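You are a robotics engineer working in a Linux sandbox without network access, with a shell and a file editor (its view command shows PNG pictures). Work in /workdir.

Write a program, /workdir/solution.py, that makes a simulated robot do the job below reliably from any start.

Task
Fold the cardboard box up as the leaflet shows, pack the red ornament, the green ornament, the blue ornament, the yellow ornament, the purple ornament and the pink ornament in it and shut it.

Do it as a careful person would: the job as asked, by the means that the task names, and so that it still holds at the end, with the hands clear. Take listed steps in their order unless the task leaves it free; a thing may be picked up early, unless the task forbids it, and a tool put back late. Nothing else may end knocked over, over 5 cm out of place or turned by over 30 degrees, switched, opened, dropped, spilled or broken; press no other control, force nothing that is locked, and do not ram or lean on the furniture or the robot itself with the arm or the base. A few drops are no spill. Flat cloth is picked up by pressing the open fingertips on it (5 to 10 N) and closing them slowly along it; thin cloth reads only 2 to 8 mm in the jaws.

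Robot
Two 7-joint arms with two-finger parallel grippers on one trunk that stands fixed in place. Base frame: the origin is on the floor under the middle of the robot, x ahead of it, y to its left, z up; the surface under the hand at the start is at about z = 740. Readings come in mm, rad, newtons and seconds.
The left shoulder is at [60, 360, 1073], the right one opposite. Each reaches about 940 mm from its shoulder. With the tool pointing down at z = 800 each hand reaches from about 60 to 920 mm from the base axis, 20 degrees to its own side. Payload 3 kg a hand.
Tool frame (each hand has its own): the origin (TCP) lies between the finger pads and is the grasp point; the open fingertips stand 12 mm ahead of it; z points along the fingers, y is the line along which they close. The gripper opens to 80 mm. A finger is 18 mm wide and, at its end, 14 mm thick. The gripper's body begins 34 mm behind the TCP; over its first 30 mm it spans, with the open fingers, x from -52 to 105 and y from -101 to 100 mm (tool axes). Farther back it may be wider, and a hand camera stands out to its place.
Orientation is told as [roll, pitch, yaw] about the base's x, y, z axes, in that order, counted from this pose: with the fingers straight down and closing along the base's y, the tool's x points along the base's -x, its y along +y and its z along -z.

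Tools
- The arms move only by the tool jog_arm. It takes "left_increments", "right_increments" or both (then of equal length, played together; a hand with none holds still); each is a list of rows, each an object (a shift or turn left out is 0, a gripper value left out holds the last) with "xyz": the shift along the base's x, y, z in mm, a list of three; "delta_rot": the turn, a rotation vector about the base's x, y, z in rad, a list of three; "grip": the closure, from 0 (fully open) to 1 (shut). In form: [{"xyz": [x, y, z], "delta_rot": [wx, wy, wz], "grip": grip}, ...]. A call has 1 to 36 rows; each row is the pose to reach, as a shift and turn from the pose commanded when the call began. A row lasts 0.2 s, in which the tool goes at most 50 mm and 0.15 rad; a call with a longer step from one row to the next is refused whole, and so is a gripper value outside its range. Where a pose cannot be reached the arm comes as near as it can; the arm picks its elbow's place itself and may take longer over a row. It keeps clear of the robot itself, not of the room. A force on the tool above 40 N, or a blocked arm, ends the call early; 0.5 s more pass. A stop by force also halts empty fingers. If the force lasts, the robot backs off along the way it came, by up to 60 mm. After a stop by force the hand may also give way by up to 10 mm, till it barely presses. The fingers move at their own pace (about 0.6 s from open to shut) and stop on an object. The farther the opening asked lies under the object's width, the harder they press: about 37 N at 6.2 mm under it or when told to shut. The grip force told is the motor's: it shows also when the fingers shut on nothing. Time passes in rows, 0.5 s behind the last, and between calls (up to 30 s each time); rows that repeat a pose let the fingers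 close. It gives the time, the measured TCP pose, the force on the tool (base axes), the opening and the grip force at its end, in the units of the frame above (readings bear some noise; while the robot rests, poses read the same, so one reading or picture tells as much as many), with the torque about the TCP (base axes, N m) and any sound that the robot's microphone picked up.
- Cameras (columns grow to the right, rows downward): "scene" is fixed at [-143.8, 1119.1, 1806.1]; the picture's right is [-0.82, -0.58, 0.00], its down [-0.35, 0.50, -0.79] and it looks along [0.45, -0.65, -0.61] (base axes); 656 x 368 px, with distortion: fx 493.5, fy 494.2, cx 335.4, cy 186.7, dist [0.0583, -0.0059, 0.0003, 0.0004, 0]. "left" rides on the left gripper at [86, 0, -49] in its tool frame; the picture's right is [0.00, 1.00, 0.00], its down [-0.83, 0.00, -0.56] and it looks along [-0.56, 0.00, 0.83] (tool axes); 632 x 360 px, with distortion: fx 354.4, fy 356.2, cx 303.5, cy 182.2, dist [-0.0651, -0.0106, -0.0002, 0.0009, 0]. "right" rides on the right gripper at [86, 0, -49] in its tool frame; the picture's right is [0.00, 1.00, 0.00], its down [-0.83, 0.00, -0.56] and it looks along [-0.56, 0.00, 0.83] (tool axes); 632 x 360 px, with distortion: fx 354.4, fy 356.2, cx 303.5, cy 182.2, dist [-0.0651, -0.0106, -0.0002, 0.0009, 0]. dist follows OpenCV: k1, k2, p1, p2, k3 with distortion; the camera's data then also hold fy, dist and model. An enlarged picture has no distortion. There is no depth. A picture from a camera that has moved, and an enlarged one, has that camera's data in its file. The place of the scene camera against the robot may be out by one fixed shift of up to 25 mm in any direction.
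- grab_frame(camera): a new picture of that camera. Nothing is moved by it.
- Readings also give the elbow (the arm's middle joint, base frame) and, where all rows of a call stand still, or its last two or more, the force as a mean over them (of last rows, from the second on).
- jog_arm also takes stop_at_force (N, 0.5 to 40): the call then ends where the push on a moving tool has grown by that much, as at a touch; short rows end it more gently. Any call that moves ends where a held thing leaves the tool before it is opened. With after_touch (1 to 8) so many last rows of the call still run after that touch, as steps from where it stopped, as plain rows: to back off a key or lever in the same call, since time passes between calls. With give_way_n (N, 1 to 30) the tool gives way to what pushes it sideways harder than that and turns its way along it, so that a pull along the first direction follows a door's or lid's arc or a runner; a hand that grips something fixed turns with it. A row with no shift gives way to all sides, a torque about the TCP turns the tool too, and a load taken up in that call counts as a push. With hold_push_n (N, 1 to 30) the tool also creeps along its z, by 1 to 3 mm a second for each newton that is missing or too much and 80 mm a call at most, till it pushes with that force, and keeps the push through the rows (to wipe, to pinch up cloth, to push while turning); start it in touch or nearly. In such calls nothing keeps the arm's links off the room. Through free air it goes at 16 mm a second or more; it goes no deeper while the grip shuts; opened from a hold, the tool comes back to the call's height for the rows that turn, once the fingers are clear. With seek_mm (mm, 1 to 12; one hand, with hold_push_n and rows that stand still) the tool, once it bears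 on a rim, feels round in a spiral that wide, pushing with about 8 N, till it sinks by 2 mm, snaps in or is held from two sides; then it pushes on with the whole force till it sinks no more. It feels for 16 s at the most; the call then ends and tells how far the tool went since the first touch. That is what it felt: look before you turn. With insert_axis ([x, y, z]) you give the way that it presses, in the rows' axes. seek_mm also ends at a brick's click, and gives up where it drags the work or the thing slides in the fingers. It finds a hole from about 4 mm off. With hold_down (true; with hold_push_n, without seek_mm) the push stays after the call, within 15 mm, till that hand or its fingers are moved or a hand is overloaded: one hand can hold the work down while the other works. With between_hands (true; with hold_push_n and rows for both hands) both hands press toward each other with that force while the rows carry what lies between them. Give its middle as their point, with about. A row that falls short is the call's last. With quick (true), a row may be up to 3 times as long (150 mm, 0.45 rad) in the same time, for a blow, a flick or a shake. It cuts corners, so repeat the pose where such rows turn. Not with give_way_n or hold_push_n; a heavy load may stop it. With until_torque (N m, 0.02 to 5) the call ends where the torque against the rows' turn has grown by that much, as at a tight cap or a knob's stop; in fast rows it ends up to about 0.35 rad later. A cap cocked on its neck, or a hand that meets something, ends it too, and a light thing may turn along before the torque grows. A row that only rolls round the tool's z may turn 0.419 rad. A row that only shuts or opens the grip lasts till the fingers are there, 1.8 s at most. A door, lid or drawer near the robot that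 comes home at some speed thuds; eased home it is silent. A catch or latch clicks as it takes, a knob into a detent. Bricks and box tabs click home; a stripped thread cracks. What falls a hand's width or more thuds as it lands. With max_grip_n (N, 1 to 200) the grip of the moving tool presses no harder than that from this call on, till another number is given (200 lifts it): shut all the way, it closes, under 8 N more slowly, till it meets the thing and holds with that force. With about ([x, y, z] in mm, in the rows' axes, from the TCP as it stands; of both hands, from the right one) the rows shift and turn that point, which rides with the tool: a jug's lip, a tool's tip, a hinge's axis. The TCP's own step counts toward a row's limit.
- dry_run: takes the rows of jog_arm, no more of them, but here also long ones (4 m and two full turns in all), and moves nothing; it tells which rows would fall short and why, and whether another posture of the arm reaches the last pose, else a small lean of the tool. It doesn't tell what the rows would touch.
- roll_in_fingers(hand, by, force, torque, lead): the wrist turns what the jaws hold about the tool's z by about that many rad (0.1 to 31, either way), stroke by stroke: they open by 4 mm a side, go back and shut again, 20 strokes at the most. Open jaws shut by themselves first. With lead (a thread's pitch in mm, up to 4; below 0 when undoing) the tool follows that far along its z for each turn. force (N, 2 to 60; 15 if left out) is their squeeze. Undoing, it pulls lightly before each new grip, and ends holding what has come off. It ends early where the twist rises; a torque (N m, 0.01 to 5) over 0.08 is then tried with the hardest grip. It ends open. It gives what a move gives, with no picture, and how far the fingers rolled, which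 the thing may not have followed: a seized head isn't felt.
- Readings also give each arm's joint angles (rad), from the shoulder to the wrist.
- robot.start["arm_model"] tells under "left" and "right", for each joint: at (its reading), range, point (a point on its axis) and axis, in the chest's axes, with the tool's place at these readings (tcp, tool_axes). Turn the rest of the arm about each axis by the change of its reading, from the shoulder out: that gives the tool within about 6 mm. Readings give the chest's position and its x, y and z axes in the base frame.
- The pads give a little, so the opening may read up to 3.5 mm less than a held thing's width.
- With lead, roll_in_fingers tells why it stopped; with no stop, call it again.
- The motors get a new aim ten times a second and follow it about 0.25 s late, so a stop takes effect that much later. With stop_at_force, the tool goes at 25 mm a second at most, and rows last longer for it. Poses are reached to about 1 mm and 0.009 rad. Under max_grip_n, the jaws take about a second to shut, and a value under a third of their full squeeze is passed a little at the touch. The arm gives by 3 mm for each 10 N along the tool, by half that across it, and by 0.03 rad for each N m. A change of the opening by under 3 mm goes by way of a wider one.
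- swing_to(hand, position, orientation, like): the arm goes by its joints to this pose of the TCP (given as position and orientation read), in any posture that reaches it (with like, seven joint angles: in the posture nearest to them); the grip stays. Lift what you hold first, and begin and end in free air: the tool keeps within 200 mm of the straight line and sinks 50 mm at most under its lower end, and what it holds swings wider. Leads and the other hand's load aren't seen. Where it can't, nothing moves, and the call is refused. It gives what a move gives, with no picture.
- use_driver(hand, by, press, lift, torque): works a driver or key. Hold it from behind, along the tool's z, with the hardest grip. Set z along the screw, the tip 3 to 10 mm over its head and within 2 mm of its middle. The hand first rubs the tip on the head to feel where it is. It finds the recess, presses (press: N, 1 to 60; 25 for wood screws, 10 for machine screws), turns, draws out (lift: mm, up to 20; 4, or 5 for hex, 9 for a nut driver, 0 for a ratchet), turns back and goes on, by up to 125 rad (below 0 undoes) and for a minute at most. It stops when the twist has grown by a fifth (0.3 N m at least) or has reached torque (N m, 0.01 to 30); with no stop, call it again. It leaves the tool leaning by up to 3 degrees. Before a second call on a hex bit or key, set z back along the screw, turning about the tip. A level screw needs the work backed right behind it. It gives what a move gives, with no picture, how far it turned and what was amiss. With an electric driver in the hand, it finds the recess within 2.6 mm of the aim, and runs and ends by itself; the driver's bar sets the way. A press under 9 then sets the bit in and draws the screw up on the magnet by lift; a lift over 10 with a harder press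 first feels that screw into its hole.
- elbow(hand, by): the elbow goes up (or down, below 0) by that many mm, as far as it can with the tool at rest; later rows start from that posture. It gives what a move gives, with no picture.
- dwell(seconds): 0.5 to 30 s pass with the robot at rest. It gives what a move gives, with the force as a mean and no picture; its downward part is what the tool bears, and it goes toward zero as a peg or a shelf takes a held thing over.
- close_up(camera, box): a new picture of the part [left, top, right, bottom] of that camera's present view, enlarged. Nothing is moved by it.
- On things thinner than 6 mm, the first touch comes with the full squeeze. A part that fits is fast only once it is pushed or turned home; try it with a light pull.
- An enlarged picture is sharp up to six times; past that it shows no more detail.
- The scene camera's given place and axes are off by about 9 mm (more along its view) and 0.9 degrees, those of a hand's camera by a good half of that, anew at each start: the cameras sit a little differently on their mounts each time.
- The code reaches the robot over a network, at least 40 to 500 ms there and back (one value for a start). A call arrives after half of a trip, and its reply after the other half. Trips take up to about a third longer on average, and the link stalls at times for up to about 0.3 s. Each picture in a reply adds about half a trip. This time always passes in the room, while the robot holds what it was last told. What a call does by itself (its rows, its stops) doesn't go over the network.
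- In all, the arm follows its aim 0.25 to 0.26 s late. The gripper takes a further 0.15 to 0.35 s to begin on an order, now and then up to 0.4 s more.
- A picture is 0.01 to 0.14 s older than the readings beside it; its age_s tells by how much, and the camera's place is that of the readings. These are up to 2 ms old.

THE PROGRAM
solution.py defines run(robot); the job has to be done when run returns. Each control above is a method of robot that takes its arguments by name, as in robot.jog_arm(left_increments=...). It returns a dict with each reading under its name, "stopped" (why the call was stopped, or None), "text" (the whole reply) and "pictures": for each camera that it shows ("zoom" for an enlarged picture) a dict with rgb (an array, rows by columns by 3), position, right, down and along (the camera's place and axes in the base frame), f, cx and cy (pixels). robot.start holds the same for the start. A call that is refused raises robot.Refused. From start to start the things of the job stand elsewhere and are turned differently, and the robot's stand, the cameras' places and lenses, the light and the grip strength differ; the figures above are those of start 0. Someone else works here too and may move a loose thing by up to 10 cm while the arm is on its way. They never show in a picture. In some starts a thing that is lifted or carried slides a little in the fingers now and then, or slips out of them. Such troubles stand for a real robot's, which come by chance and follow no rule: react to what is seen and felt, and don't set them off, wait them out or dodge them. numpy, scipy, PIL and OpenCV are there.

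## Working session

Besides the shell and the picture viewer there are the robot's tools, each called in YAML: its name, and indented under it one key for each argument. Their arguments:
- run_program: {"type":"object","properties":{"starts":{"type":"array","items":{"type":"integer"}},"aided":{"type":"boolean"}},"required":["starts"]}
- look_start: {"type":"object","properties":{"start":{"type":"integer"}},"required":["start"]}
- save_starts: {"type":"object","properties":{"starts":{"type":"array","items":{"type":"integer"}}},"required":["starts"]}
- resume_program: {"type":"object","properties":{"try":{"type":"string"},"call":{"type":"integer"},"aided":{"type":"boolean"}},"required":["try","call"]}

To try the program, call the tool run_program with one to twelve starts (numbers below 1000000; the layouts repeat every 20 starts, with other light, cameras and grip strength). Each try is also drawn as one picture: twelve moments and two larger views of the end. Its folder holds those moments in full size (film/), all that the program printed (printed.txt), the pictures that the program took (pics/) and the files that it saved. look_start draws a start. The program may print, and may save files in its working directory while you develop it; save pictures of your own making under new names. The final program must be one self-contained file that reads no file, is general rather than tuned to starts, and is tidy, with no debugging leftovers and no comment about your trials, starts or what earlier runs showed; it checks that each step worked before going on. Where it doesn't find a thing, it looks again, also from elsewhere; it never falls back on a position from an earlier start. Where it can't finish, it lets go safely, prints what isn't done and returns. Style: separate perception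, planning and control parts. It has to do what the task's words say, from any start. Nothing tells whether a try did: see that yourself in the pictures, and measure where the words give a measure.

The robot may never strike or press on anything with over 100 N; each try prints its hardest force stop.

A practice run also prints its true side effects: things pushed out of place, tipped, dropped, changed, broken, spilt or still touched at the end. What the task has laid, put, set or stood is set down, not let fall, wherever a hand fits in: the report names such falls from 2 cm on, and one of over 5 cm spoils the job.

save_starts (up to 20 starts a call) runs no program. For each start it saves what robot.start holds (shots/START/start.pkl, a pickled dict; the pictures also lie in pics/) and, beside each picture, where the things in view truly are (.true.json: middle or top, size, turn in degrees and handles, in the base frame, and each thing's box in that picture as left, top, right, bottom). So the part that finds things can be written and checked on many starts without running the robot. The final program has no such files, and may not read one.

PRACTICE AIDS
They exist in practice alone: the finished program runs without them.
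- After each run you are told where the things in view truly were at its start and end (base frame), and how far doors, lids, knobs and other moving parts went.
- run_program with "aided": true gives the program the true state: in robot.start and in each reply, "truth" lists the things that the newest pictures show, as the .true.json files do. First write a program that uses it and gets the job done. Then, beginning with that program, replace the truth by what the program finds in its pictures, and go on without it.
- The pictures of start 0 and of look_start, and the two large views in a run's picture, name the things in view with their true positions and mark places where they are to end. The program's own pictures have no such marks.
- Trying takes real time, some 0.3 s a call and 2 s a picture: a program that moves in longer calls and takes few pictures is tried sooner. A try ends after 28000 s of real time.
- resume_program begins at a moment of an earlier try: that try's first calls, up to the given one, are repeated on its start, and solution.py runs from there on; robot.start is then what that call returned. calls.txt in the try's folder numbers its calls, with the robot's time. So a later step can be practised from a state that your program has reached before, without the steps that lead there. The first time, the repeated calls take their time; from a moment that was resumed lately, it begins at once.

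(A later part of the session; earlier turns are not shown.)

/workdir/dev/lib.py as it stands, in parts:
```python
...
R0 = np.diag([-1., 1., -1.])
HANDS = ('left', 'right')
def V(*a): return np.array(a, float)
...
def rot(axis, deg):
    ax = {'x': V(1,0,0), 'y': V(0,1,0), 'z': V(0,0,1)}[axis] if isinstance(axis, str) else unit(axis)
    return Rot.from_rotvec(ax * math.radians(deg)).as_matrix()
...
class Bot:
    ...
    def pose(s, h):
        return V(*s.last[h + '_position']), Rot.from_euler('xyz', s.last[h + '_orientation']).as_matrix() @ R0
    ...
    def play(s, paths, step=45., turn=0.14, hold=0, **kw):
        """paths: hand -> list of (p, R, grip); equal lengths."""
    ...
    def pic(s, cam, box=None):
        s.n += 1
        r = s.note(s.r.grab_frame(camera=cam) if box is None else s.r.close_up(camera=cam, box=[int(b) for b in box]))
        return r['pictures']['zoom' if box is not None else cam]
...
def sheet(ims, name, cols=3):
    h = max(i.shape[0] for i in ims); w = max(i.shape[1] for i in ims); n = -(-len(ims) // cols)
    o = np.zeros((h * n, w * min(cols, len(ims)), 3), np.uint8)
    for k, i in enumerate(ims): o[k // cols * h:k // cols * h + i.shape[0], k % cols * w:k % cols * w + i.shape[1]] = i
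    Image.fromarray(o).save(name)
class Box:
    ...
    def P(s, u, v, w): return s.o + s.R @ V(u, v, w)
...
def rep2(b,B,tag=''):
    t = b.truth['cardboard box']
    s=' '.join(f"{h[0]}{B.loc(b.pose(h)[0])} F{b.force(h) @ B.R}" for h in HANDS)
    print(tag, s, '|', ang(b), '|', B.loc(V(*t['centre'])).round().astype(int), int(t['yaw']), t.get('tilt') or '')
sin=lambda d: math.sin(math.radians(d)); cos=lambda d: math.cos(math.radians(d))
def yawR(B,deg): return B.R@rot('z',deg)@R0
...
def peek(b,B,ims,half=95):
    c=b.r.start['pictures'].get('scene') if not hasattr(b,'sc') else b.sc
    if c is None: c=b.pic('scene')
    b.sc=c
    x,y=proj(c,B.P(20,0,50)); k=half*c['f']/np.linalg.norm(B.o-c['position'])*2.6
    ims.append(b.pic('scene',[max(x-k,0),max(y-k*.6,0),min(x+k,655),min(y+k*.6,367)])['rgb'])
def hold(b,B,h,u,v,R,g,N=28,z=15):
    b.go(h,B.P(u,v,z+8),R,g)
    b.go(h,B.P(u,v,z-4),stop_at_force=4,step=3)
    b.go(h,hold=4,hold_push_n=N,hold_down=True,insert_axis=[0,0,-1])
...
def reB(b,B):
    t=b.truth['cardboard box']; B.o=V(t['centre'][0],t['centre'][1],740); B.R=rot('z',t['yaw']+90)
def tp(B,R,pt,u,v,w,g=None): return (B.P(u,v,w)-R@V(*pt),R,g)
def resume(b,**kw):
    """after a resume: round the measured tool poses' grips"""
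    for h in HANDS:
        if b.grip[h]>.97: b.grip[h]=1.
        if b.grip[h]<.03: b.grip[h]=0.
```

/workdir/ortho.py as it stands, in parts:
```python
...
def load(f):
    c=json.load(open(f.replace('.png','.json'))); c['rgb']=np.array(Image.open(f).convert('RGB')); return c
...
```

View /workdir/start0/pics/000_scene.png

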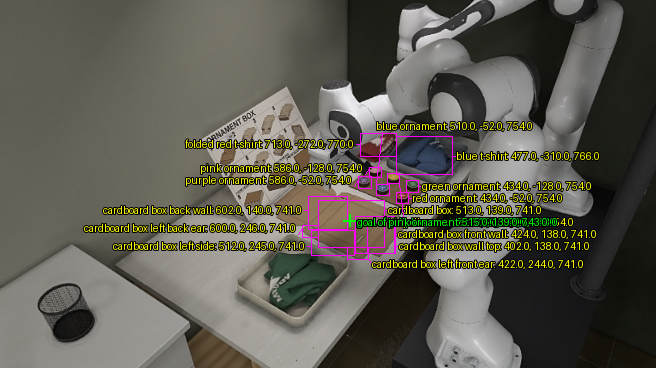

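```bash
cd /workdir && ls runs/016_start0 runs/016_start0/* | head -50; cat runs/016_start0/calls.txt | tail -8 | cut -c1-200; ls *.png runs/002_start2 runs/002_start2/pics runs/003_start2; cat dev/e5.py
```

```text
runs/016_start0/calls.txt
runs/016_start0/film.png
runs/016_start0/printed.txt
runs/016_start0/s.png
runs/016_start0/solution.py

runs/016_start0:
calls.txt
film
film.png
pics
printed.txt
s.png
solution.py

runs/016_start0/film:
00_0s.png
01_7s.png
02_13s.png
03_25s.png
04_31s.png
05_37s.png
06_49s.png
07_55s.png
08_67s.png
09_74s.png
10_74s.png
11_74s.png

runs/016_start0/pics:
048_scene.json
048_scene.png
049_zoom.json
049_zoom.png
31 59.5 s jog_arm
32 67.3 s jog_arm
33 68.1 s jog_arm
34 69.9 s jog_arm
35 70.9 s jog_arm
36 73.9 s jog_arm
37 74.0 s grab_frame
38 74.2 s close_up
m.png

runs/002_start2:
calls.txt
film
film.png
pics
printed.txt
solution.py

runs/002_start2/pics:
000_left.json
000_left.png
000_right.json
000_right.png
000_scene.json
000_scene.png
002_left.json
002_left.png
003_zoom.json
003_zoom.png
004_zoom.json
004_zoom.png
005_zoom.json
005_zoom.png
006_zoom.json
006_zoom.png
009_left.json
009_left.png
010_zoom.json
010_zoom.png

runs/003_start2:
calls.txt
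film
film.png
pics
printed.txt
solution.py
truth.json
def run(robot):
    b=Bot(robot); B=Box(b); ims=[]
    b.go('left',B.P(0,0,300),B.R@rot('y',30)@R0); b.pic('left'); b.go('left',B.P(0,140,200))
    sides(b,B); reB(b,B)
    b.play({'right':[(B.P(100,-50,80),None,0)],'left':[(B.P(-100,110,80),None,1)]})
    hold(b,B,'right',100,-50,yawR(B,90),0,N=20); ear(b,B,'left',-1)
    unhold(b,'right'); b.play({'left':[(B.P(0,100,80),None,0),(B.P(100,50,80),None,0)],'right':[(B.P(0,-110,80),None,1),(B.P(-100,-110,80),None,1)]})
    reB(b,B); hold(b,B,'left',100,50,yawR(B,-90),0,N=20); ear(b,B,'right',-1)
    unhold(b,'left')
    b.play({'left':[(B.P(0,200,200),yawR(B,0),1)],'right':[(B.P(0,-200,200),yawR(B,0))]})
    peek(b,B,ims); rep2(b,B); sheet(ims,'s.png',2)
```

View /workdir/runs/016_start0/s.png

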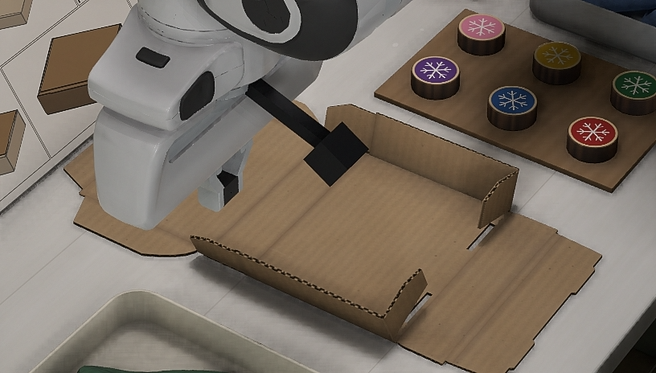

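```bash
cd /workdir && python3 -c "
from PIL import Image
ims=[Image.open(f'runs/002_start2/pics/00{i}_zoom.png') for i in (3,4,5,6)]
w,h=ims[0].size
o=Image.new('RGB',(2*w,2*h))
for k,i in enumerate(ims): o.paste(i,(k%2*w,k//2*h))
o.save('m.png')"
```

```text
(no output)
```

View /workdir/m.png

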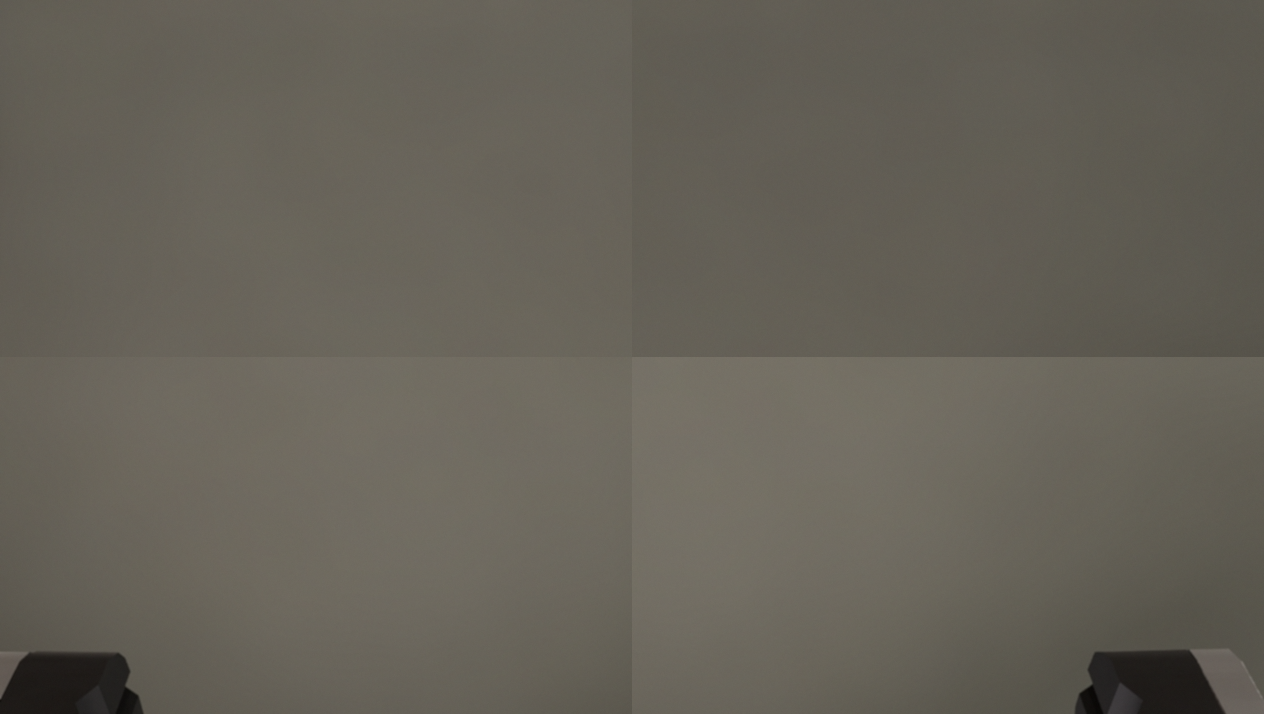

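```bash
cd /workdir && ls runs/003_start2/pics | grep png; python3 -c "
from PIL import Image
import glob
ims=[Image.open(f) for f in sorted(glob.glob('runs/003_start2/pics/*zoom.png'))[:4]]
w,h=ims[0].size
o=Image.new('RGB',(2*w,2*h))
for k,i in enumerate(ims): o.paste(i,(k%2*w,k//2*h))
o.save('m.png')"
```

```text
000_left.png
000_right.png
000_scene.png
002_left.png
003_zoom.png
004_zoom.png
005_zoom.png
006_zoom.png
007_zoom.png
008_zoom.png
009_zoom.png
010_zoom.png
012_zoom.png
014_left.png
015_zoom.png
016_zoom.png
017_zoom.png
018_zoom.png
019_zoom.png
021_zoom.png
022_zoom.png
023_zoom.png
025_left.png
026_zoom.png
027_zoom.png
028_zoom.png
029_zoom.png
030_zoom.png
032_zoom.png
033_zoom.png
034_zoom.png
```

View /workdir/m.png

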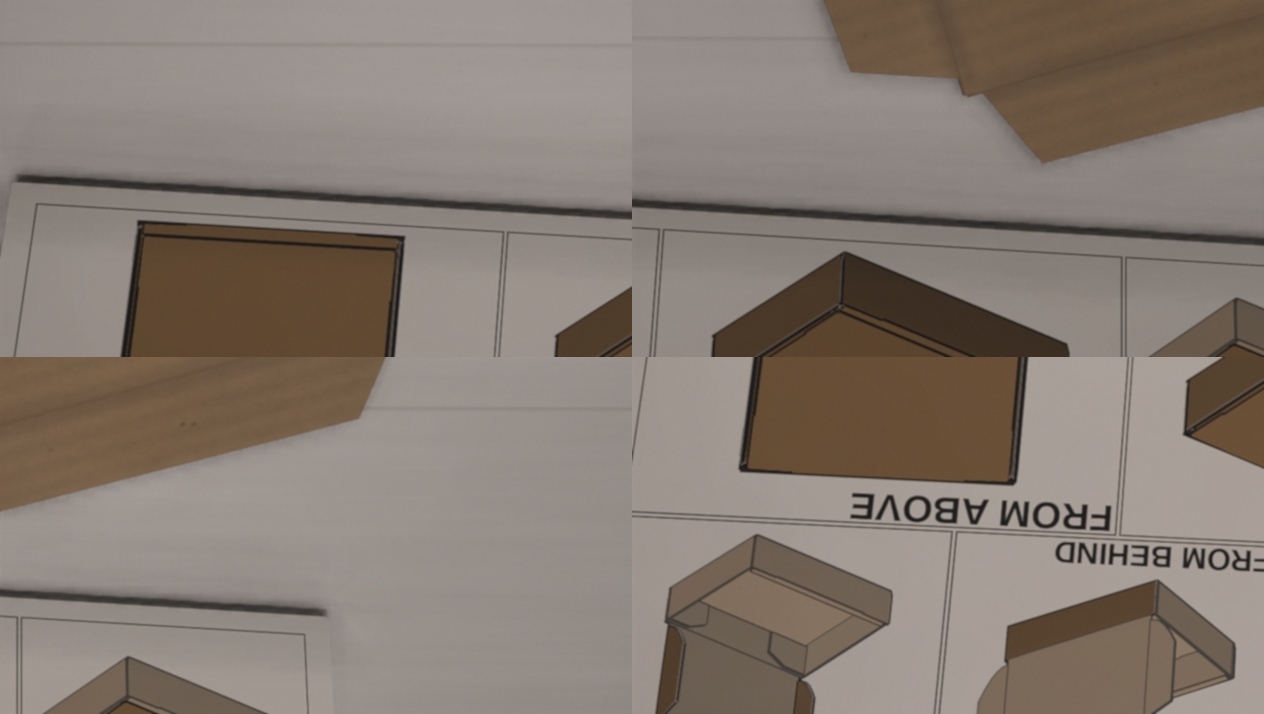

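```bash
cd /workdir && python3 -c "
from PIL import Image
import glob
ims=[Image.open(f'runs/003_start2/pics/{i:03d}_zoom.png').rotate(180) for i in (10,9,8,7,6,12)]
w,h=ims[0].size
o=Image.new('RGB',(2*w,3*h))
for k,i in enumerate(ims): o.paste(i,(k%2*w,k//2*h))
o.save('m.png')"
```

```text
(no output)
```

View /workdir/m.png

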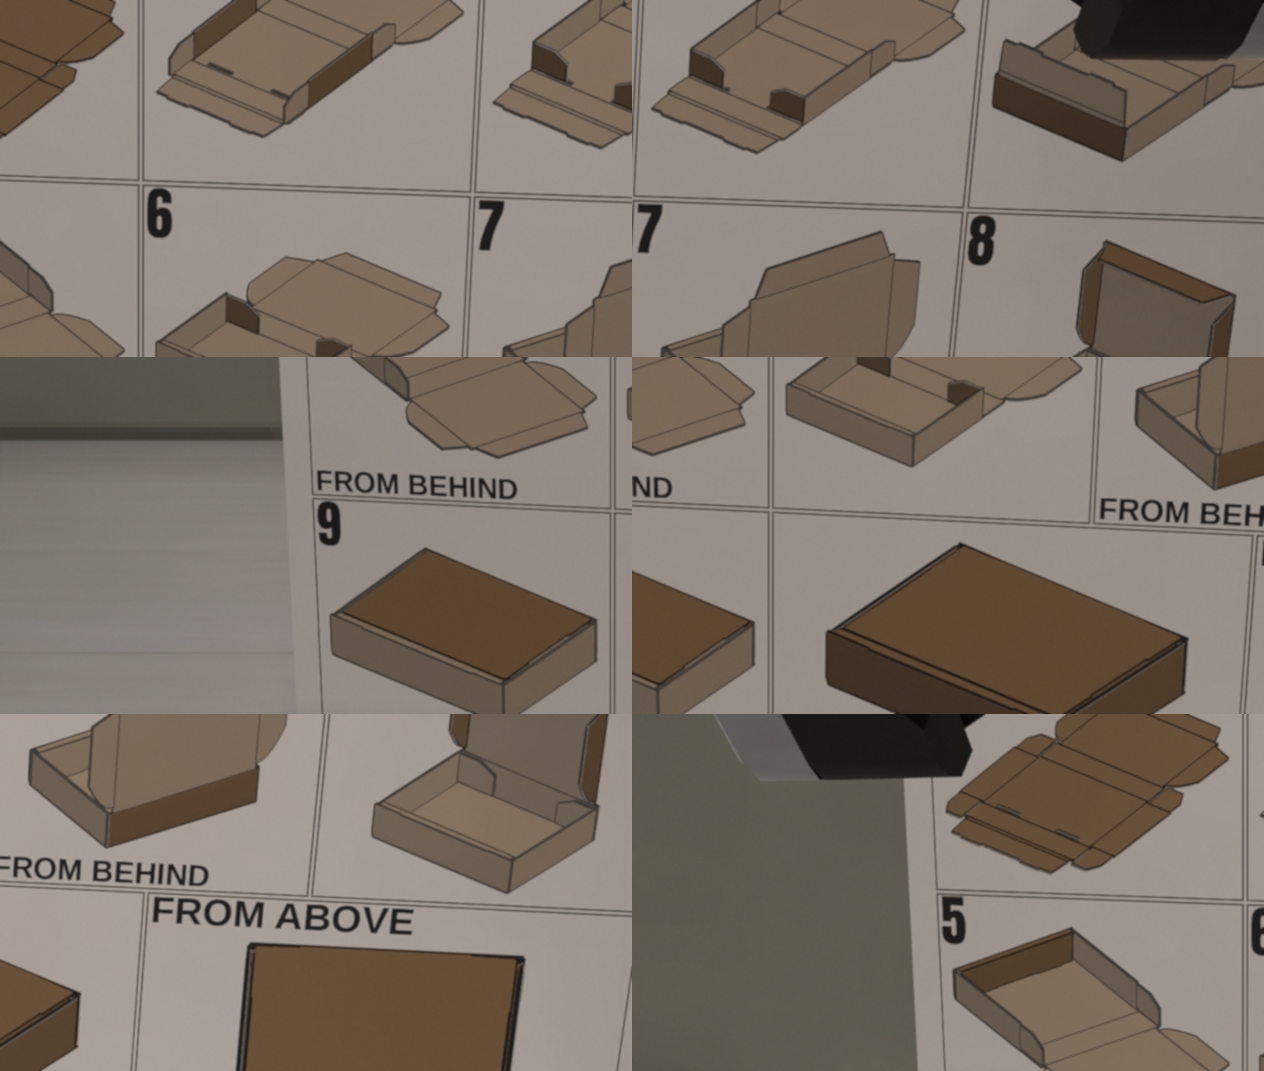

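```bash
cd /workdir && cat > dev/e8.py <<'EOF'
def run(robot):
    b=Bot(robot); b.pic('scene'); B=Box(b); ims=[]
    resume(b)
    RH=B.R@rot('y',10)@rot('z',180)@R0
    b.play({'right':[(B.P(0,-200,200),yawR(B,90),.4),(B.P(40,-60,130),RH,.4)],'left':[(B.P(-100,200,200),yawR(B,-45),.5),(B.P(-190,10,130),yawR(B,-90),.5)]})
    hold(b,B,'right',40,-35,RH,.4,N=25,z=16); rep2(b,B,'hold')
    o=40; v=10
    def W(u,w,t,inner=False,g=None):
        return tp(B,B.R@rot('y',-t)@rot('z',-90)@R0,(0,o/2+(0 if inner else 14),12),u,v,w,g)
    def go(pts,tag,**kw):
        b.play({'left':pts},**kw); rep2(b,B,tag)
    go([W(-157,30,-3),W(-157,8,-3)],'pre'); go([W(-157,-.3,-3)],'down',step=4,hold=1)
    go([W(-147,0,-3)],'load',step=3,hold=1)
    arc=lambda a,r,lag: W(-69-r*cos(a),82*sin(a)-lag,-3)
    go([arc(a,78,0) for a in (3,6,10)],10,hold=1)
    go([arc(a,78,2) for a in (15,20,25)],25,hold=1)
    go([arc(a,80,6) for a in range(30,61,6)],60,hold=1)
    go([W(-95,72,0),W(-83,75,0),W(-71,77,0)],90,hold=1); peek(b,B,ims)
    def top(a,r,t,inner=False,g=None):
        hu,hw=-69+6*sin(min(a,90)),40.4+6*cos(min(a,90))
        return W(hu+r*sin(a)-1.4*cos(a),hw+r*cos(a)+1.4*sin(a),t,inner,g)
    go([top(a,30,a*20/70) for a in (10,20,30,45)],'p45',hold=1)
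    go([top(57,33,16),top(70,37,20)],'p70',hold=1)
    go([top(80,25,20,True),top(90,27,20,True)],'p90',hold=1); peek(b,B,ims)
    sheet(ims,'s.png',2)
EOF
./mk dev/st.py dev/e8.py
```

```text
(no output)
```

resume_program:
  try: "016_start0"
  call: 36
  aided: true

```text
start 0: the program ran to its end; ended at 99 s after 18 calls; force stops 0; side effects: ornament box is still touched; ornament box inner is still touched; picture: runs/017_start0/film.png
truly, at the start (base frame, mm): cardboard box middle [513.0, 139.0, 741.0], turned -89.0 degrees; red ornament middle [434.0, -52.0, 754.0], turned -90.0 degrees; cardboard box inside top [515.0, 139.0, 743.0], turned -89.0 degrees; green ornament middle [434.0, -128.0, 754.0], turned -73.0 degrees; blue ornament middle [510.0, -52.0, 754.0], turned -56.0 degrees; yellow ornament middle [510.0, -128.0, 754.0], turned -39.0 degrees; purple ornament middle [586.0, -52.0, 754.0], turned -22.0 degrees; pink ornament middle [586.0, -128.0, 754.0], turned -5.0 degrees; cardboard box left side middle [512.0, 245.0, 741.0], turned to 0.0 degrees (shut 90.0, open 0.0); cardboard box left front ear middle [422.0, 244.0, 741.0], turned to 0.0 degrees (shut 90.0, open 0.0); cardboard box left back ear middle [600.0, 246.0, 741.0], turned to 0.0 degrees (shut 90.0, open 0.0); blue t-shirt middle [477.0, -310.0, 766.0]; cardboard box front wall middle [424.0, 138.0, 741.0], turned to -0.0 degrees (shut 90.0, open 0.0); cardboard box back wall middle [602.0, 140.0, 741.0], turned to -0.0 degrees (shut 90.0, open 0.0); cardboard box wall top middle [402.0, 138.0, 741.0], turned to -0.0 degrees (shut 90.0, open 0.0); folded red t-shirt middle [713.0, -272.0, 770.0], turned -89.0 degrees
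truly, at the end (base frame, mm): cardboard box middle [522.0, 142.0, 741.0], turned -90.0 degrees; cardboard box inside top [524.0, 142.0, 743.0], turned -90.0 degrees; purple ornament middle [586.0, -52.0, 754.0], turned -22.0 degrees; pink ornament middle [586.0, -128.0, 754.0], turned -5.0 degrees; cardboard box inner wall middle [404.0, 141.0, 768.0], turned to 21.9 degrees (shut 90.0, open 0.0); cardboard box back wall middle [611.0, 142.0, 741.0], turned to 0.3 degrees (shut 90.0, open 0.0); cardboard box wall top middle [412.0, 141.0, 747.0], turned to 48.6 degrees (shut 90.0, open 0.0); cardboard box right side middle [523.0, 49.0, 760.0], turned to 73.1 degrees (shut 90.0, open 0.0); cardboard box right back ear middle [611.0, 50.0, 760.0], turned to -0.2 degrees (shut 90.0, open 0.0); cardboard box front wall middle [433.0, 141.0, 743.0], turned to 3.6 degrees (shut 90.0, open 0.0); cardboard box right front ear middle [457.0, 72.0, 767.0], turned to 89.5 degrees (shut 90.0, open 0.0); cardboard box left front ear middle [455.0, 213.0, 769.0], turned to 88.9 degrees (shut 90.0, open 0.0); cardboard box left side middle [521.0, 236.0, 760.0], turned to 67.3 degrees (shut 90.0, open 0.0); cardboard box left back ear middle [609.0, 236.0, 759.0], turned to 0.0 degrees (shut 90.0, open 0.0); cardboard box lid middle [694.0, 143.0, 742.0], turned to -0.1 degrees (shut 90.0, open 0.0); cardboard box right lid wing middle [697.0, 47.0, 742.0], turned to 0.3 degrees (shut 90.0, open 0.0)
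truly, parts that move: cardboard box left side turns from 90 (shut) to 0 (open) degrees: 0 at the start, 0 to 90.1 on the way, 67.3 at the end; cardboard box left front ear turns from 90 (shut) to 0 (open) degrees: 0 at the start, 0 to 154.1 on the way, 88.9 at the end; cardboard box left back ear turns from 90 (shut) to 0 (open) degrees: 0 at the start, 0 to 0.1 on the way, 0 at the end; cardboard box front wall turns from 90 (shut) to 0 (open) degrees: -0 at the start, -0 to 28.8 on the way, 3.6 at the end; cardboard box back wall turns from 90 (shut) to 0 (open) degrees: -0 at the start, -0 to 0.3 on the way, 0.3 at the end; cardboard box wall top turns from 90 (shut) to 0 (open) degrees: -0 at the start, -0 to 48.6 on the way, 48.6 at the end; cardboard box right back ear turns from 90 (shut) to 0 (open) degrees: -0.2 at the start, -0.2 to -0.2 on the way, -0.2 at the end; cardboard box lid turns from 90 (shut) to 0 (open) degrees: -0 at the start, -0.1 to -0 on the way, -0.1 at the end
  # 4 stopped in row 4 (right hand): touch
hold l[-189.    11.3  130.7] F[-0.9 -0.4  0.8] r[ 40.9 -32.2  16.1] F[-6.8 -3.3 24. ] | lfe:88 ls:67 rfe:89 rs:73 | [2 1 1] -89 
pre l[-187.1    9.3   22.4] F[-0.9 -0.7 -0.2] r[ 41.1 -32.   16. ] F[-7.2 -3.9 26.6] | lfe:88 ls:67 rfe:89 rs:73 | [2 2 1] -89 
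down l[-188.9   10.2   15. ] F[ 0.4 -0.1  0.5] r[ 41.5 -31.8  16.1] F[-5.9 -4.1 23.3] | lfe:88 ls:67 rfe:89 rs:73 | [2 2 1] -89 
load l[-181.7   11.6   14.6] F[-6.2 -0.7  1. ] r[ 42.1 -31.7  16.1] F[-2.9 -2.7 24.2] | lfe:88 ls:67 rfe:89 rs:73 | [3 2 1] -89 
10 l[-179.8   11.8   28. ] F[-6.2  0.8  0.4] r[ 42.6 -31.7  16.1] F[-2.7 -2.4 24. ] | fw:6 iw:3 lfe:88 ls:67 rfe:89 rs:73 wt:3 | [4 2 1] -89 
25 l[-173.5   12.2   46.1] F[-5.6 -0.7  0. ] r[ 43.2 -31.3  16.2] F[-2.5 -3.3 25.7] | fw:13 iw:8 lfe:88 ls:67 rfe:89 rs:73 wt:9 | [4 3 1] -90 
  # 11 left hand out of reach, approached as far as the arm can: row 4 (row 4: the arm would meet the other arm; short by 5.0 mm and 0.0 rad)
60 l[-159.5   12.4   67.6] F[-5.2  1.6  2.5] r[ 43.5 -31.2  16.2] F[-2.4 -3.4 26.6] | fw:28 iw:11 lfe:88 ls:67 rfe:89 rs:73 wt:12 | [4 3 1] -90 
  # 12 left hand out of reach, approached as far as the arm can: row 1 (row 1: the arm would meet the other arm; short by 13.0 mm and 0.052 rad)
90 l[-159.5   12.4   67.6] F[-5.6  1.6  2. ] r[ 43.5 -31.2  16.2] F[-1.7 -2.7 24.7] | fw:28 iw:11 lfe:88 ls:67 rfe:89 rs:73 wt:12 | [5 3 1] -90 
  # 15 left hand out of reach, approached as far as the arm can: row 1 (row 1: the arm would meet the other arm; short by 7.0 mm and 0.052 rad)
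p45 l[-159.4   12.4   67.6] F[-5.   1.   2.5] r[ 43.6 -31.2  16.2] F[-2.  -2.6 24.8] | fw:28 iw:11 lfe:88 ls:67 rfe:89 rs:73 wt:12 | [5 3 1] -90 
  # 16 left hand out of reach, approached as far as the arm can: row 1 (row 1: the arm would meet the other arm; short by 9.0 mm and 0.052 rad)
p70 l[-158.6   12.3   67.5] F[-7.7  2.2  4.8] r[ 43.7 -31.2  16.2] F[-1.2 -3.2 24.9] | fw:28 iw:11 lfe:88 ls:67 rfe:89 rs:73 wt:13 | [5 3 1] -90 
p90 l[-151.    12.2   57.9] F[-5.6  1.8  5.5] r[ 43.6 -31.3  16.1] F[-1.2 -2.9 25.1] | fw:3 iw:21 lfe:88 ls:67 rfe:89 rs:73 wt:48 | [5 3 1] -90
```

```bash
cd /workdir && cat > dev/p1.py <<'EOF'
import re
def dry(b,paths):
    args={}
    for h,pts in paths.items():
        p0,Q0=b.cmd[h]
        args[h+'_increments']=[{'xyz':(p-p0).tolist(),'delta_rot':Rot.from_matrix(Q@Q0.T).as_rotvec().tolist()} for p,Q in pts]
    return b.r.dry_run(**args)['text']
def run(robot):
    b=Bot(robot); c=V(520,140,950)
    for yl,yr,d in [(0,0,V(0,1,0)),(-90,90,V(0,1,0)),(0,0,V(-1,0,0))]:
        Rl,Rr=rot('z',yl)@R0,rot('z',yr)@R0
        t=dry(b,{'left':[(c+V(0,300,0),Rl),(c+V(0,300,0)+d*100,Rl),(c+d*300,Rl),(c+d*40,Rl)],'right':[(c+V(0,-300,0),Rr),(c,Rr),(c,Rr),(c,Rr)]})
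        print(t[:700])
EOF
./mk dev/p1.py
```

```text
(no output)
```

run_program:
  starts: [0]
  aided: true

```text
start 0: the program ran to its end; ended at 0 s after 3 calls; force stops 0; side effects: none; picture: runs/018_start0/film.png
truly, at the start (base frame, mm): cardboard box middle [513.0, 139.0, 741.0], turned -89.0 degrees; red ornament middle [434.0, -52.0, 754.0], turned -90.0 degrees; cardboard box inside top [515.0, 139.0, 743.0], turned -89.0 degrees; green ornament middle [434.0, -128.0, 754.0], turned -73.0 degrees; blue ornament middle [510.0, -52.0, 754.0], turned -56.0 degrees; yellow ornament middle [510.0, -128.0, 754.0], turned -39.0 degrees; purple ornament middle [586.0, -52.0, 754.0], turned -22.0 degrees; pink ornament middle [586.0, -128.0, 754.0], turned -5.0 degrees; cardboard box left side middle [512.0, 245.0, 741.0], turned to 0.0 degrees (shut 90.0, open 0.0); cardboard box left front ear middle [422.0, 244.0, 741.0], turned to 0.0 degrees (shut 90.0, open 0.0); cardboard box left back ear middle [600.0, 246.0, 741.0], turned to 0.0 degrees (shut 90.0, open 0.0); blue t-shirt middle [477.0, -310.0, 766.0]; cardboard box front wall middle [424.0, 138.0, 741.0], turned to -0.0 degrees (shut 90.0, open 0.0); cardboard box back wall middle [602.0, 140.0, 741.0], turned to -0.0 degrees (shut 90.0, open 0.0); cardboard box wall top middle [402.0, 138.0, 741.0], turned to -0.0 degrees (shut 90.0, open 0.0); folded red t-shirt middle [713.0, -272.0, 770.0], turned -89.0 degrees
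truly, at the end (base frame, mm): cardboard box middle [513.0, 139.0, 741.0], turned -89.0 degrees; red ornament middle [434.0, -52.0, 754.0], turned -90.0 degrees; cardboard box inside top [515.0, 139.0, 743.0], turned -89.0 degrees; green ornament middle [434.0, -128.0, 754.0], turned -73.0 degrees; blue ornament middle [510.0, -52.0, 754.0], turned -56.0 degrees; yellow ornament middle [510.0, -128.0, 754.0], turned -39.0 degrees; purple ornament middle [586.0, -52.0, 754.0], turned -22.0 degrees; pink ornament middle [586.0, -128.0, 754.0], turned -5.0 degrees; cardboard box left side middle [512.0, 245.0, 741.0], turned to 0.0 degrees (shut 90.0, open 0.0); cardboard box left front ear middle [422.0, 244.0, 741.0], turned to 0.0 degrees (shut 90.0, open 0.0); cardboard box left back ear middle [600.0, 246.0, 741.0], turned to 0.0 degrees (shut 90.0, open 0.0); blue t-shirt middle [477.0, -310.0, 766.0]; cardboard box front wall middle [424.0, 138.0, 741.0], turned to -0.0 degrees (shut 90.0, open 0.0); cardboard box back wall middle [602.0, 140.0, 741.0], turned to -0.0 degrees (shut 90.0, open 0.0); cardboard box wall top middle [402.0, 138.0, 741.0], turned to -0.0 degrees (shut 90.0, open 0.0); folded red t-shirt middle [713.0, -272.0, 770.0], turned -89.0 degrees
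truly, parts that move: cardboard box left side turns from 90 (shut) to 0 (open) degrees: 0 at the start, 0 to 0 on the way, 0 at the end; cardboard box left front ear turns from 90 (shut) to 0 (open) degrees: 0 at the start, 0 to 0 on the way, 0 at the end; cardboard box left back ear turns from 90 (shut) to 0 (open) degrees: 0 at the start, 0 to 0 on the way, 0 at the end; cardboard box front wall turns from 90 (shut) to 0 (open) degrees: -0 at the start, -0 to -0 on the way, -0 at the end; cardboard box back wall turns from 90 (shut) to 0 (open) degrees: -0 at the start, -0 to -0 on the way, -0 at the end; cardboard box wall top turns from 90 (shut) to 0 (open) degrees: -0 at the start, -0 to -0 on the way, -0 at the end
left hand would fall short: row 4 (row 4: the arm would meet the other arm; short by 54.0 mm and 0.0 rad; another posture of the arm reaches the last pose)
left hand would fall short: row 4 (row 4: the arm would meet the other arm; short by 50.0 mm and 0.0 rad; another posture of the arm reaches the last pose)
left hand would fall short: row 4 (row 4: the arm would meet the other arm; short by 172.0 mm and 0.0 rad; another posture of the arm reaches the last pose)
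```

```bash
cd /workdir && cat > dev/p1.py <<'EOF'
import re
def dry(b,paths):
    args={}
    for h,pts in paths.items():
        p0,Q0=b.cmd[h]
        args[h+'_increments']=[{'xyz':(p-p0).tolist(),'delta_rot':Rot.from_matrix(Q@Q0.T).as_rotvec().tolist()} for p,Q in pts]
    return b.r.dry_run(**args)['text']
def limit(b,c,Rl,Rr,d,off=V(0,0,0)):
    ds=np.arange(360,20,-10)
    t=dry(b,{'left':[(c+V(0,300,0),Rl),(c+V(0,200,0)+d*360,Rl)]+[(c+off+d*s,Rl) for s in ds],'right':[(c+V(0,-300,0),Rr)]+[(c,Rr)]*35})
    m=re.search(r'fall short: rows? (\d+)',t)
    if not m: return 'none'
    k=int(m.group(1))-3
    return (str(ds[k]) if k>=0 else 'pre')+('' if 'other arm' in t else '*')
def run(robot):
    b=Bot(robot); c=V(520,140,760)
    for yl,yr in [(0,0),(-90,90),(-90,180),(0,180),(-180,0),(-90,0),(0,90),(-180,180),(-180,90)]:
        out=[]
        for a in (0,30,60,90,120,150,180):
            Rl,Rr=rot('z',yl)@R0,rot('z',yr)@R0
            b.cmd={h:b.pose(h) for h in HANDS}
            out.append(limit(b,c-V(cos(a),sin(a),0)*0,rot('z',yl*.999)@R0,rot('z',yr*.999)@R0,V(cos(a),sin(a),0)))
        print(yl,yr,out)
EOF
./mk dev/p1.py
```

```text
(no output)
```

run_program:
  starts: [0]
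  aided: true

```text
start 0: the program ran to its end; ended at 6 s after 63 calls; force stops 0; side effects: none; picture: runs/019_start0/film.png
truly, at the start (base frame, mm): cardboard box middle [513.0, 139.0, 741.0], turned -89.0 degrees; red ornament middle [434.0, -52.0, 754.0], turned -90.0 degrees; cardboard box inside top [515.0, 139.0, 743.0], turned -89.0 degrees; green ornament middle [434.0, -128.0, 754.0], turned -73.0 degrees; blue ornament middle [510.0, -52.0, 754.0], turned -56.0 degrees; yellow ornament middle [510.0, -128.0, 754.0], turned -39.0 degrees; purple ornament middle [586.0, -52.0, 754.0], turned -22.0 degrees; pink ornament middle [586.0, -128.0, 754.0], turned -5.0 degrees; cardboard box left side middle [512.0, 245.0, 741.0], turned to 0.0 degrees (shut 90.0, open 0.0); cardboard box left front ear middle [422.0, 244.0, 741.0], turned to 0.0 degrees (shut 90.0, open 0.0); cardboard box left back ear middle [600.0, 246.0, 741.0], turned to 0.0 degrees (shut 90.0, open 0.0); blue t-shirt middle [477.0, -310.0, 766.0]; cardboard box front wall middle [424.0, 138.0, 741.0], turned to -0.0 degrees (shut 90.0, open 0.0); cardboard box back wall middle [602.0, 140.0, 741.0], turned to -0.0 degrees (shut 90.0, open 0.0); cardboard box wall top middle [402.0, 138.0, 741.0], turned to -0.0 degrees (shut 90.0, open 0.0); folded red t-shirt middle [713.0, -272.0, 770.0], turned -89.0 degrees
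truly, at the end (base frame, mm): cardboard box middle [513.0, 139.0, 741.0], turned -89.0 degrees; red ornament middle [434.0, -52.0, 754.0], turned -90.0 degrees; cardboard box inside top [515.0, 139.0, 743.0], turned -89.0 degrees; green ornament middle [434.0, -128.0, 754.0], turned -73.0 degrees; blue ornament middle [510.0, -52.0, 754.0], turned -56.0 degrees; yellow ornament middle [510.0, -128.0, 754.0], turned -39.0 degrees; purple ornament middle [586.0, -52.0, 754.0], turned -22.0 degrees; pink ornament middle [586.0, -128.0, 754.0], turned -5.0 degrees; cardboard box left side middle [512.0, 245.0, 741.0], turned to 0.0 degrees (shut 90.0, open 0.0); cardboard box left front ear middle [422.0, 244.0, 741.0], turned to 0.0 degrees (shut 90.0, open 0.0); cardboard box left back ear middle [600.0, 246.0, 741.0], turned to 0.0 degrees (shut 90.0, open 0.0); blue t-shirt middle [477.0, -310.0, 766.0]; cardboard box front wall middle [424.0, 138.0, 741.0], turned to -0.0 degrees (shut 90.0, open 0.0); cardboard box back wall middle [602.0, 140.0, 741.0], turned to -0.0 degrees (shut 90.0, open 0.0); cardboard box wall top middle [402.0, 138.0, 741.0], turned to -0.0 degrees (shut 90.0, open 0.0); folded red t-shirt middle [713.0, -272.0, 770.0], turned -89.0 degrees
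truly, parts that move: cardboard box left side turns from 90 (shut) to 0 (open) degrees: 0 at the start, 0 to 0 on the way, 0 at the end; cardboard box left front ear turns from 90 (shut) to 0 (open) degrees: 0 at the start, 0 to 0 on the way, 0 at the end; cardboard box left back ear turns from 90 (shut) to 0 (open) degrees: 0 at the start, 0 to 0 on the way, 0 at the end; cardboard box front wall turns from 90 (shut) to 0 (open) degrees: -0 at the start, -0 to -0 on the way, -0 at the end; cardboard box back wall turns from 90 (shut) to 0 (open) degrees: -0 at the start, -0 to -0 on the way, -0 at the end; cardboard box wall top turns from 90 (shut) to 0 (open) degrees: -0 at the start, -0 to -0 on the way, -0 at the end
0 0 ['pre*', '150', '80', '90', '80', '360*', 'pre*']
-90 90 ['pre*', '130', '80', '80', '80', '360*', 'pre*']
-90 180 ['pre*', '130', '80', '90', '90', '360*', 'pre*']
0 180 ['pre*', '140', '80', '90', '90', '360*', 'pre*']
-180 0 ['pre*', '130', '80', '90', '80', '360*', 'pre*']
-90 0 ['pre*', '130', '80', '80', '80', '360*', 'pre*']
0 90 ['pre*', '140', '80', '80', '80', '360*', 'pre*']
-180 180 ['pre*', '130', '80', '80', '80', '360*', 'pre*']
-180 90 ['pre*', '130', '80', '80', '80', '360*', 'pre*']
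```

View /workdir/runs/017_start0/film.png

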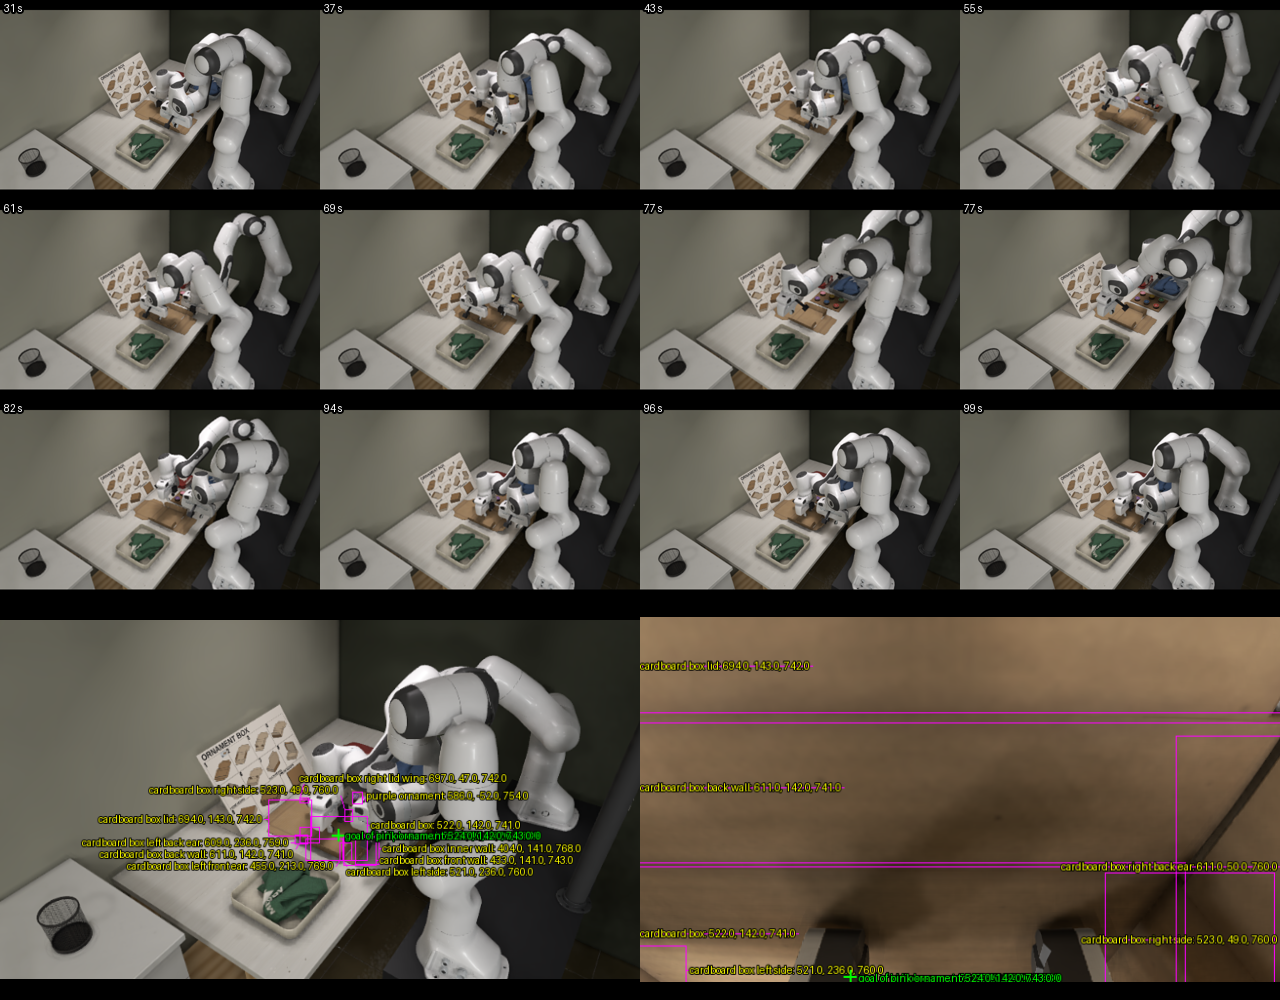

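```bash
cd /workdir && python3 -c "
import pickle,numpy as np
s=pickle.load(open('shots/0/start.pkl','rb'))
print(s.keys()); m=s['arm_model']
print(m['left'] if not isinstance(m['left'],dict) else {k:v for k,v in m['left'].items()})
"
```

```text
dict_keys(['stopped', 'text', 'clock', 'left_position', 'left_orientation', 'left_wrist_force', 'left_wrist_torque', 'left_opening', 'left_grasp_force', 'left_joint angles', 'left_elbow', 'right_position', 'right_orientation', 'right_wrist_force', 'right_wrist_torque', 'right_opening', 'right_grasp_force', 'right_joint angles', 'right_elbow', 'chest position', 'chest axes', 'pictures', 'arm_model'])
{'at': [0.21468, -0.10612, 0.08116, 2.45411, 0.01204, 0.79325, 0.28658], 'range': [[-2.86234, 2.86234], [-1.72788, 1.72788], [-2.86234, 2.86234], [0.10472, 3.03687], [-2.86234, 2.86234], [-0.57596, 3.12414], [-3.64774, 2.07694]], 'point': [[60.0, 360.0, 0.0], [60.0, 360.0, 0.0], [27.3, 367.1, 314.2], [105.7, 343.2, 322.9], [423.5, 248.4, 112.4], [423.5, 248.4, 112.4], [507.9, 223.5, 5.4]], 'axis': [[0.0, 0.0, -1.0], [0.2131, 0.977, 0.0], [0.1035, -0.0226, -0.9944], [0.2911, 0.9567, 0.0086], [-0.6836, 0.2017, 0.7015], [0.283, 0.9591, 0.0], [-0.0001, 0.0, 1.0]], 'slides': [False, False, False, False, False, False, False], 'tcp': [507.9, 223.5, -94.6], 'tool_axes': [[-1.0, 0.0003, -0.0001], [0.0003, 1.0, 0.0], [0.0001, 0.0, -1.0]]}
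```

```bash
cd /workdir
tail -19 runs/017_start0/calls.txt | head -8; cat > dev/e8.py <<'EOF'
def run(robot):
    b=Bot(robot); b.pic('scene'); B=Box(b); ims=[]
    resume(b)
    RH=B.R@rot('y',12)@rot('z',180)@R0
    b.play({'right':[(B.P(0,-200,200),yawR(B,90),.4),(B.P(40,-60,130),RH,.4)],'left':[(B.P(-100,200,200),yawR(B,-45),.5),(B.P(-190,10,130),yawR(B,-90),.45)]})
    hold(b,B,'right',42,-35,RH,.4,N=25,z=16); rep2(b,B,'hold'); reB(b,B)
    o=44; v=10
    def W(u,w,t,inner=False,g=None):
        return tp(B,B.R@rot('y',-t)@rot('z',-90)@R0,(0,o/2+(0 if inner else 14),12),u,v,w,g)
    def go(pts,tag,**kw):
        b.play({'left':pts},**kw); rep2(b,B,tag)
    go([W(-157,30,-3),W(-157,8,-3)],'pre'); go([W(-157,-.3,-3)],'down',step=4,hold=1)
    go([W(-148,0,-3)],'load',step=3,hold=1)
    arc=lambda a,r,lag: W(-69-r*cos(a),82*sin(a)-lag,-3+a*.55)
    go([arc(a,79,2*min(1,a/20)) for a in (3,6,10,15,20,25)],25,hold=1)
    go([arc(a,80,2+(a-25)*.15) for a in range(30,61,6)],60,hold=1)
    go([W(-95,70,30),W(-83,72,30),W(-69,73,30)],90,hold=1); peek(b,B,ims)
    def top(a,r,t,inner=False,g=None):
        hu,hw=-69+6*sin(min(a,90)),40.4+6*cos(min(a,90))
        return W(hu+r*sin(a)-1.4*cos(a),hw+r*cos(a)+1.4*sin(a),t,inner,g)
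    go([top(a,28,30) for a in (10,20,30,45)],'p45',hold=1)
    go([top(52,32,30),top(60,37,30)],'p60',hold=1)
    go([top(75,25,30,True),top(90,27,30,True)],'p90',hold=1); peek(b,B,ims)
    sheet(ims,'s.png',2)
EOF
./mk dev/st.py dev/e8.py
```

```text
36 76.7 s jog_arm
37 76.8 s grab_frame
38 82.3 s jog_arm
39 83.5 s jog_arm
40 84.9 s jog_arm
41 86.5 s jog_arm
42 87.7 s jog_arm
43 89.1 s jog_arm
```

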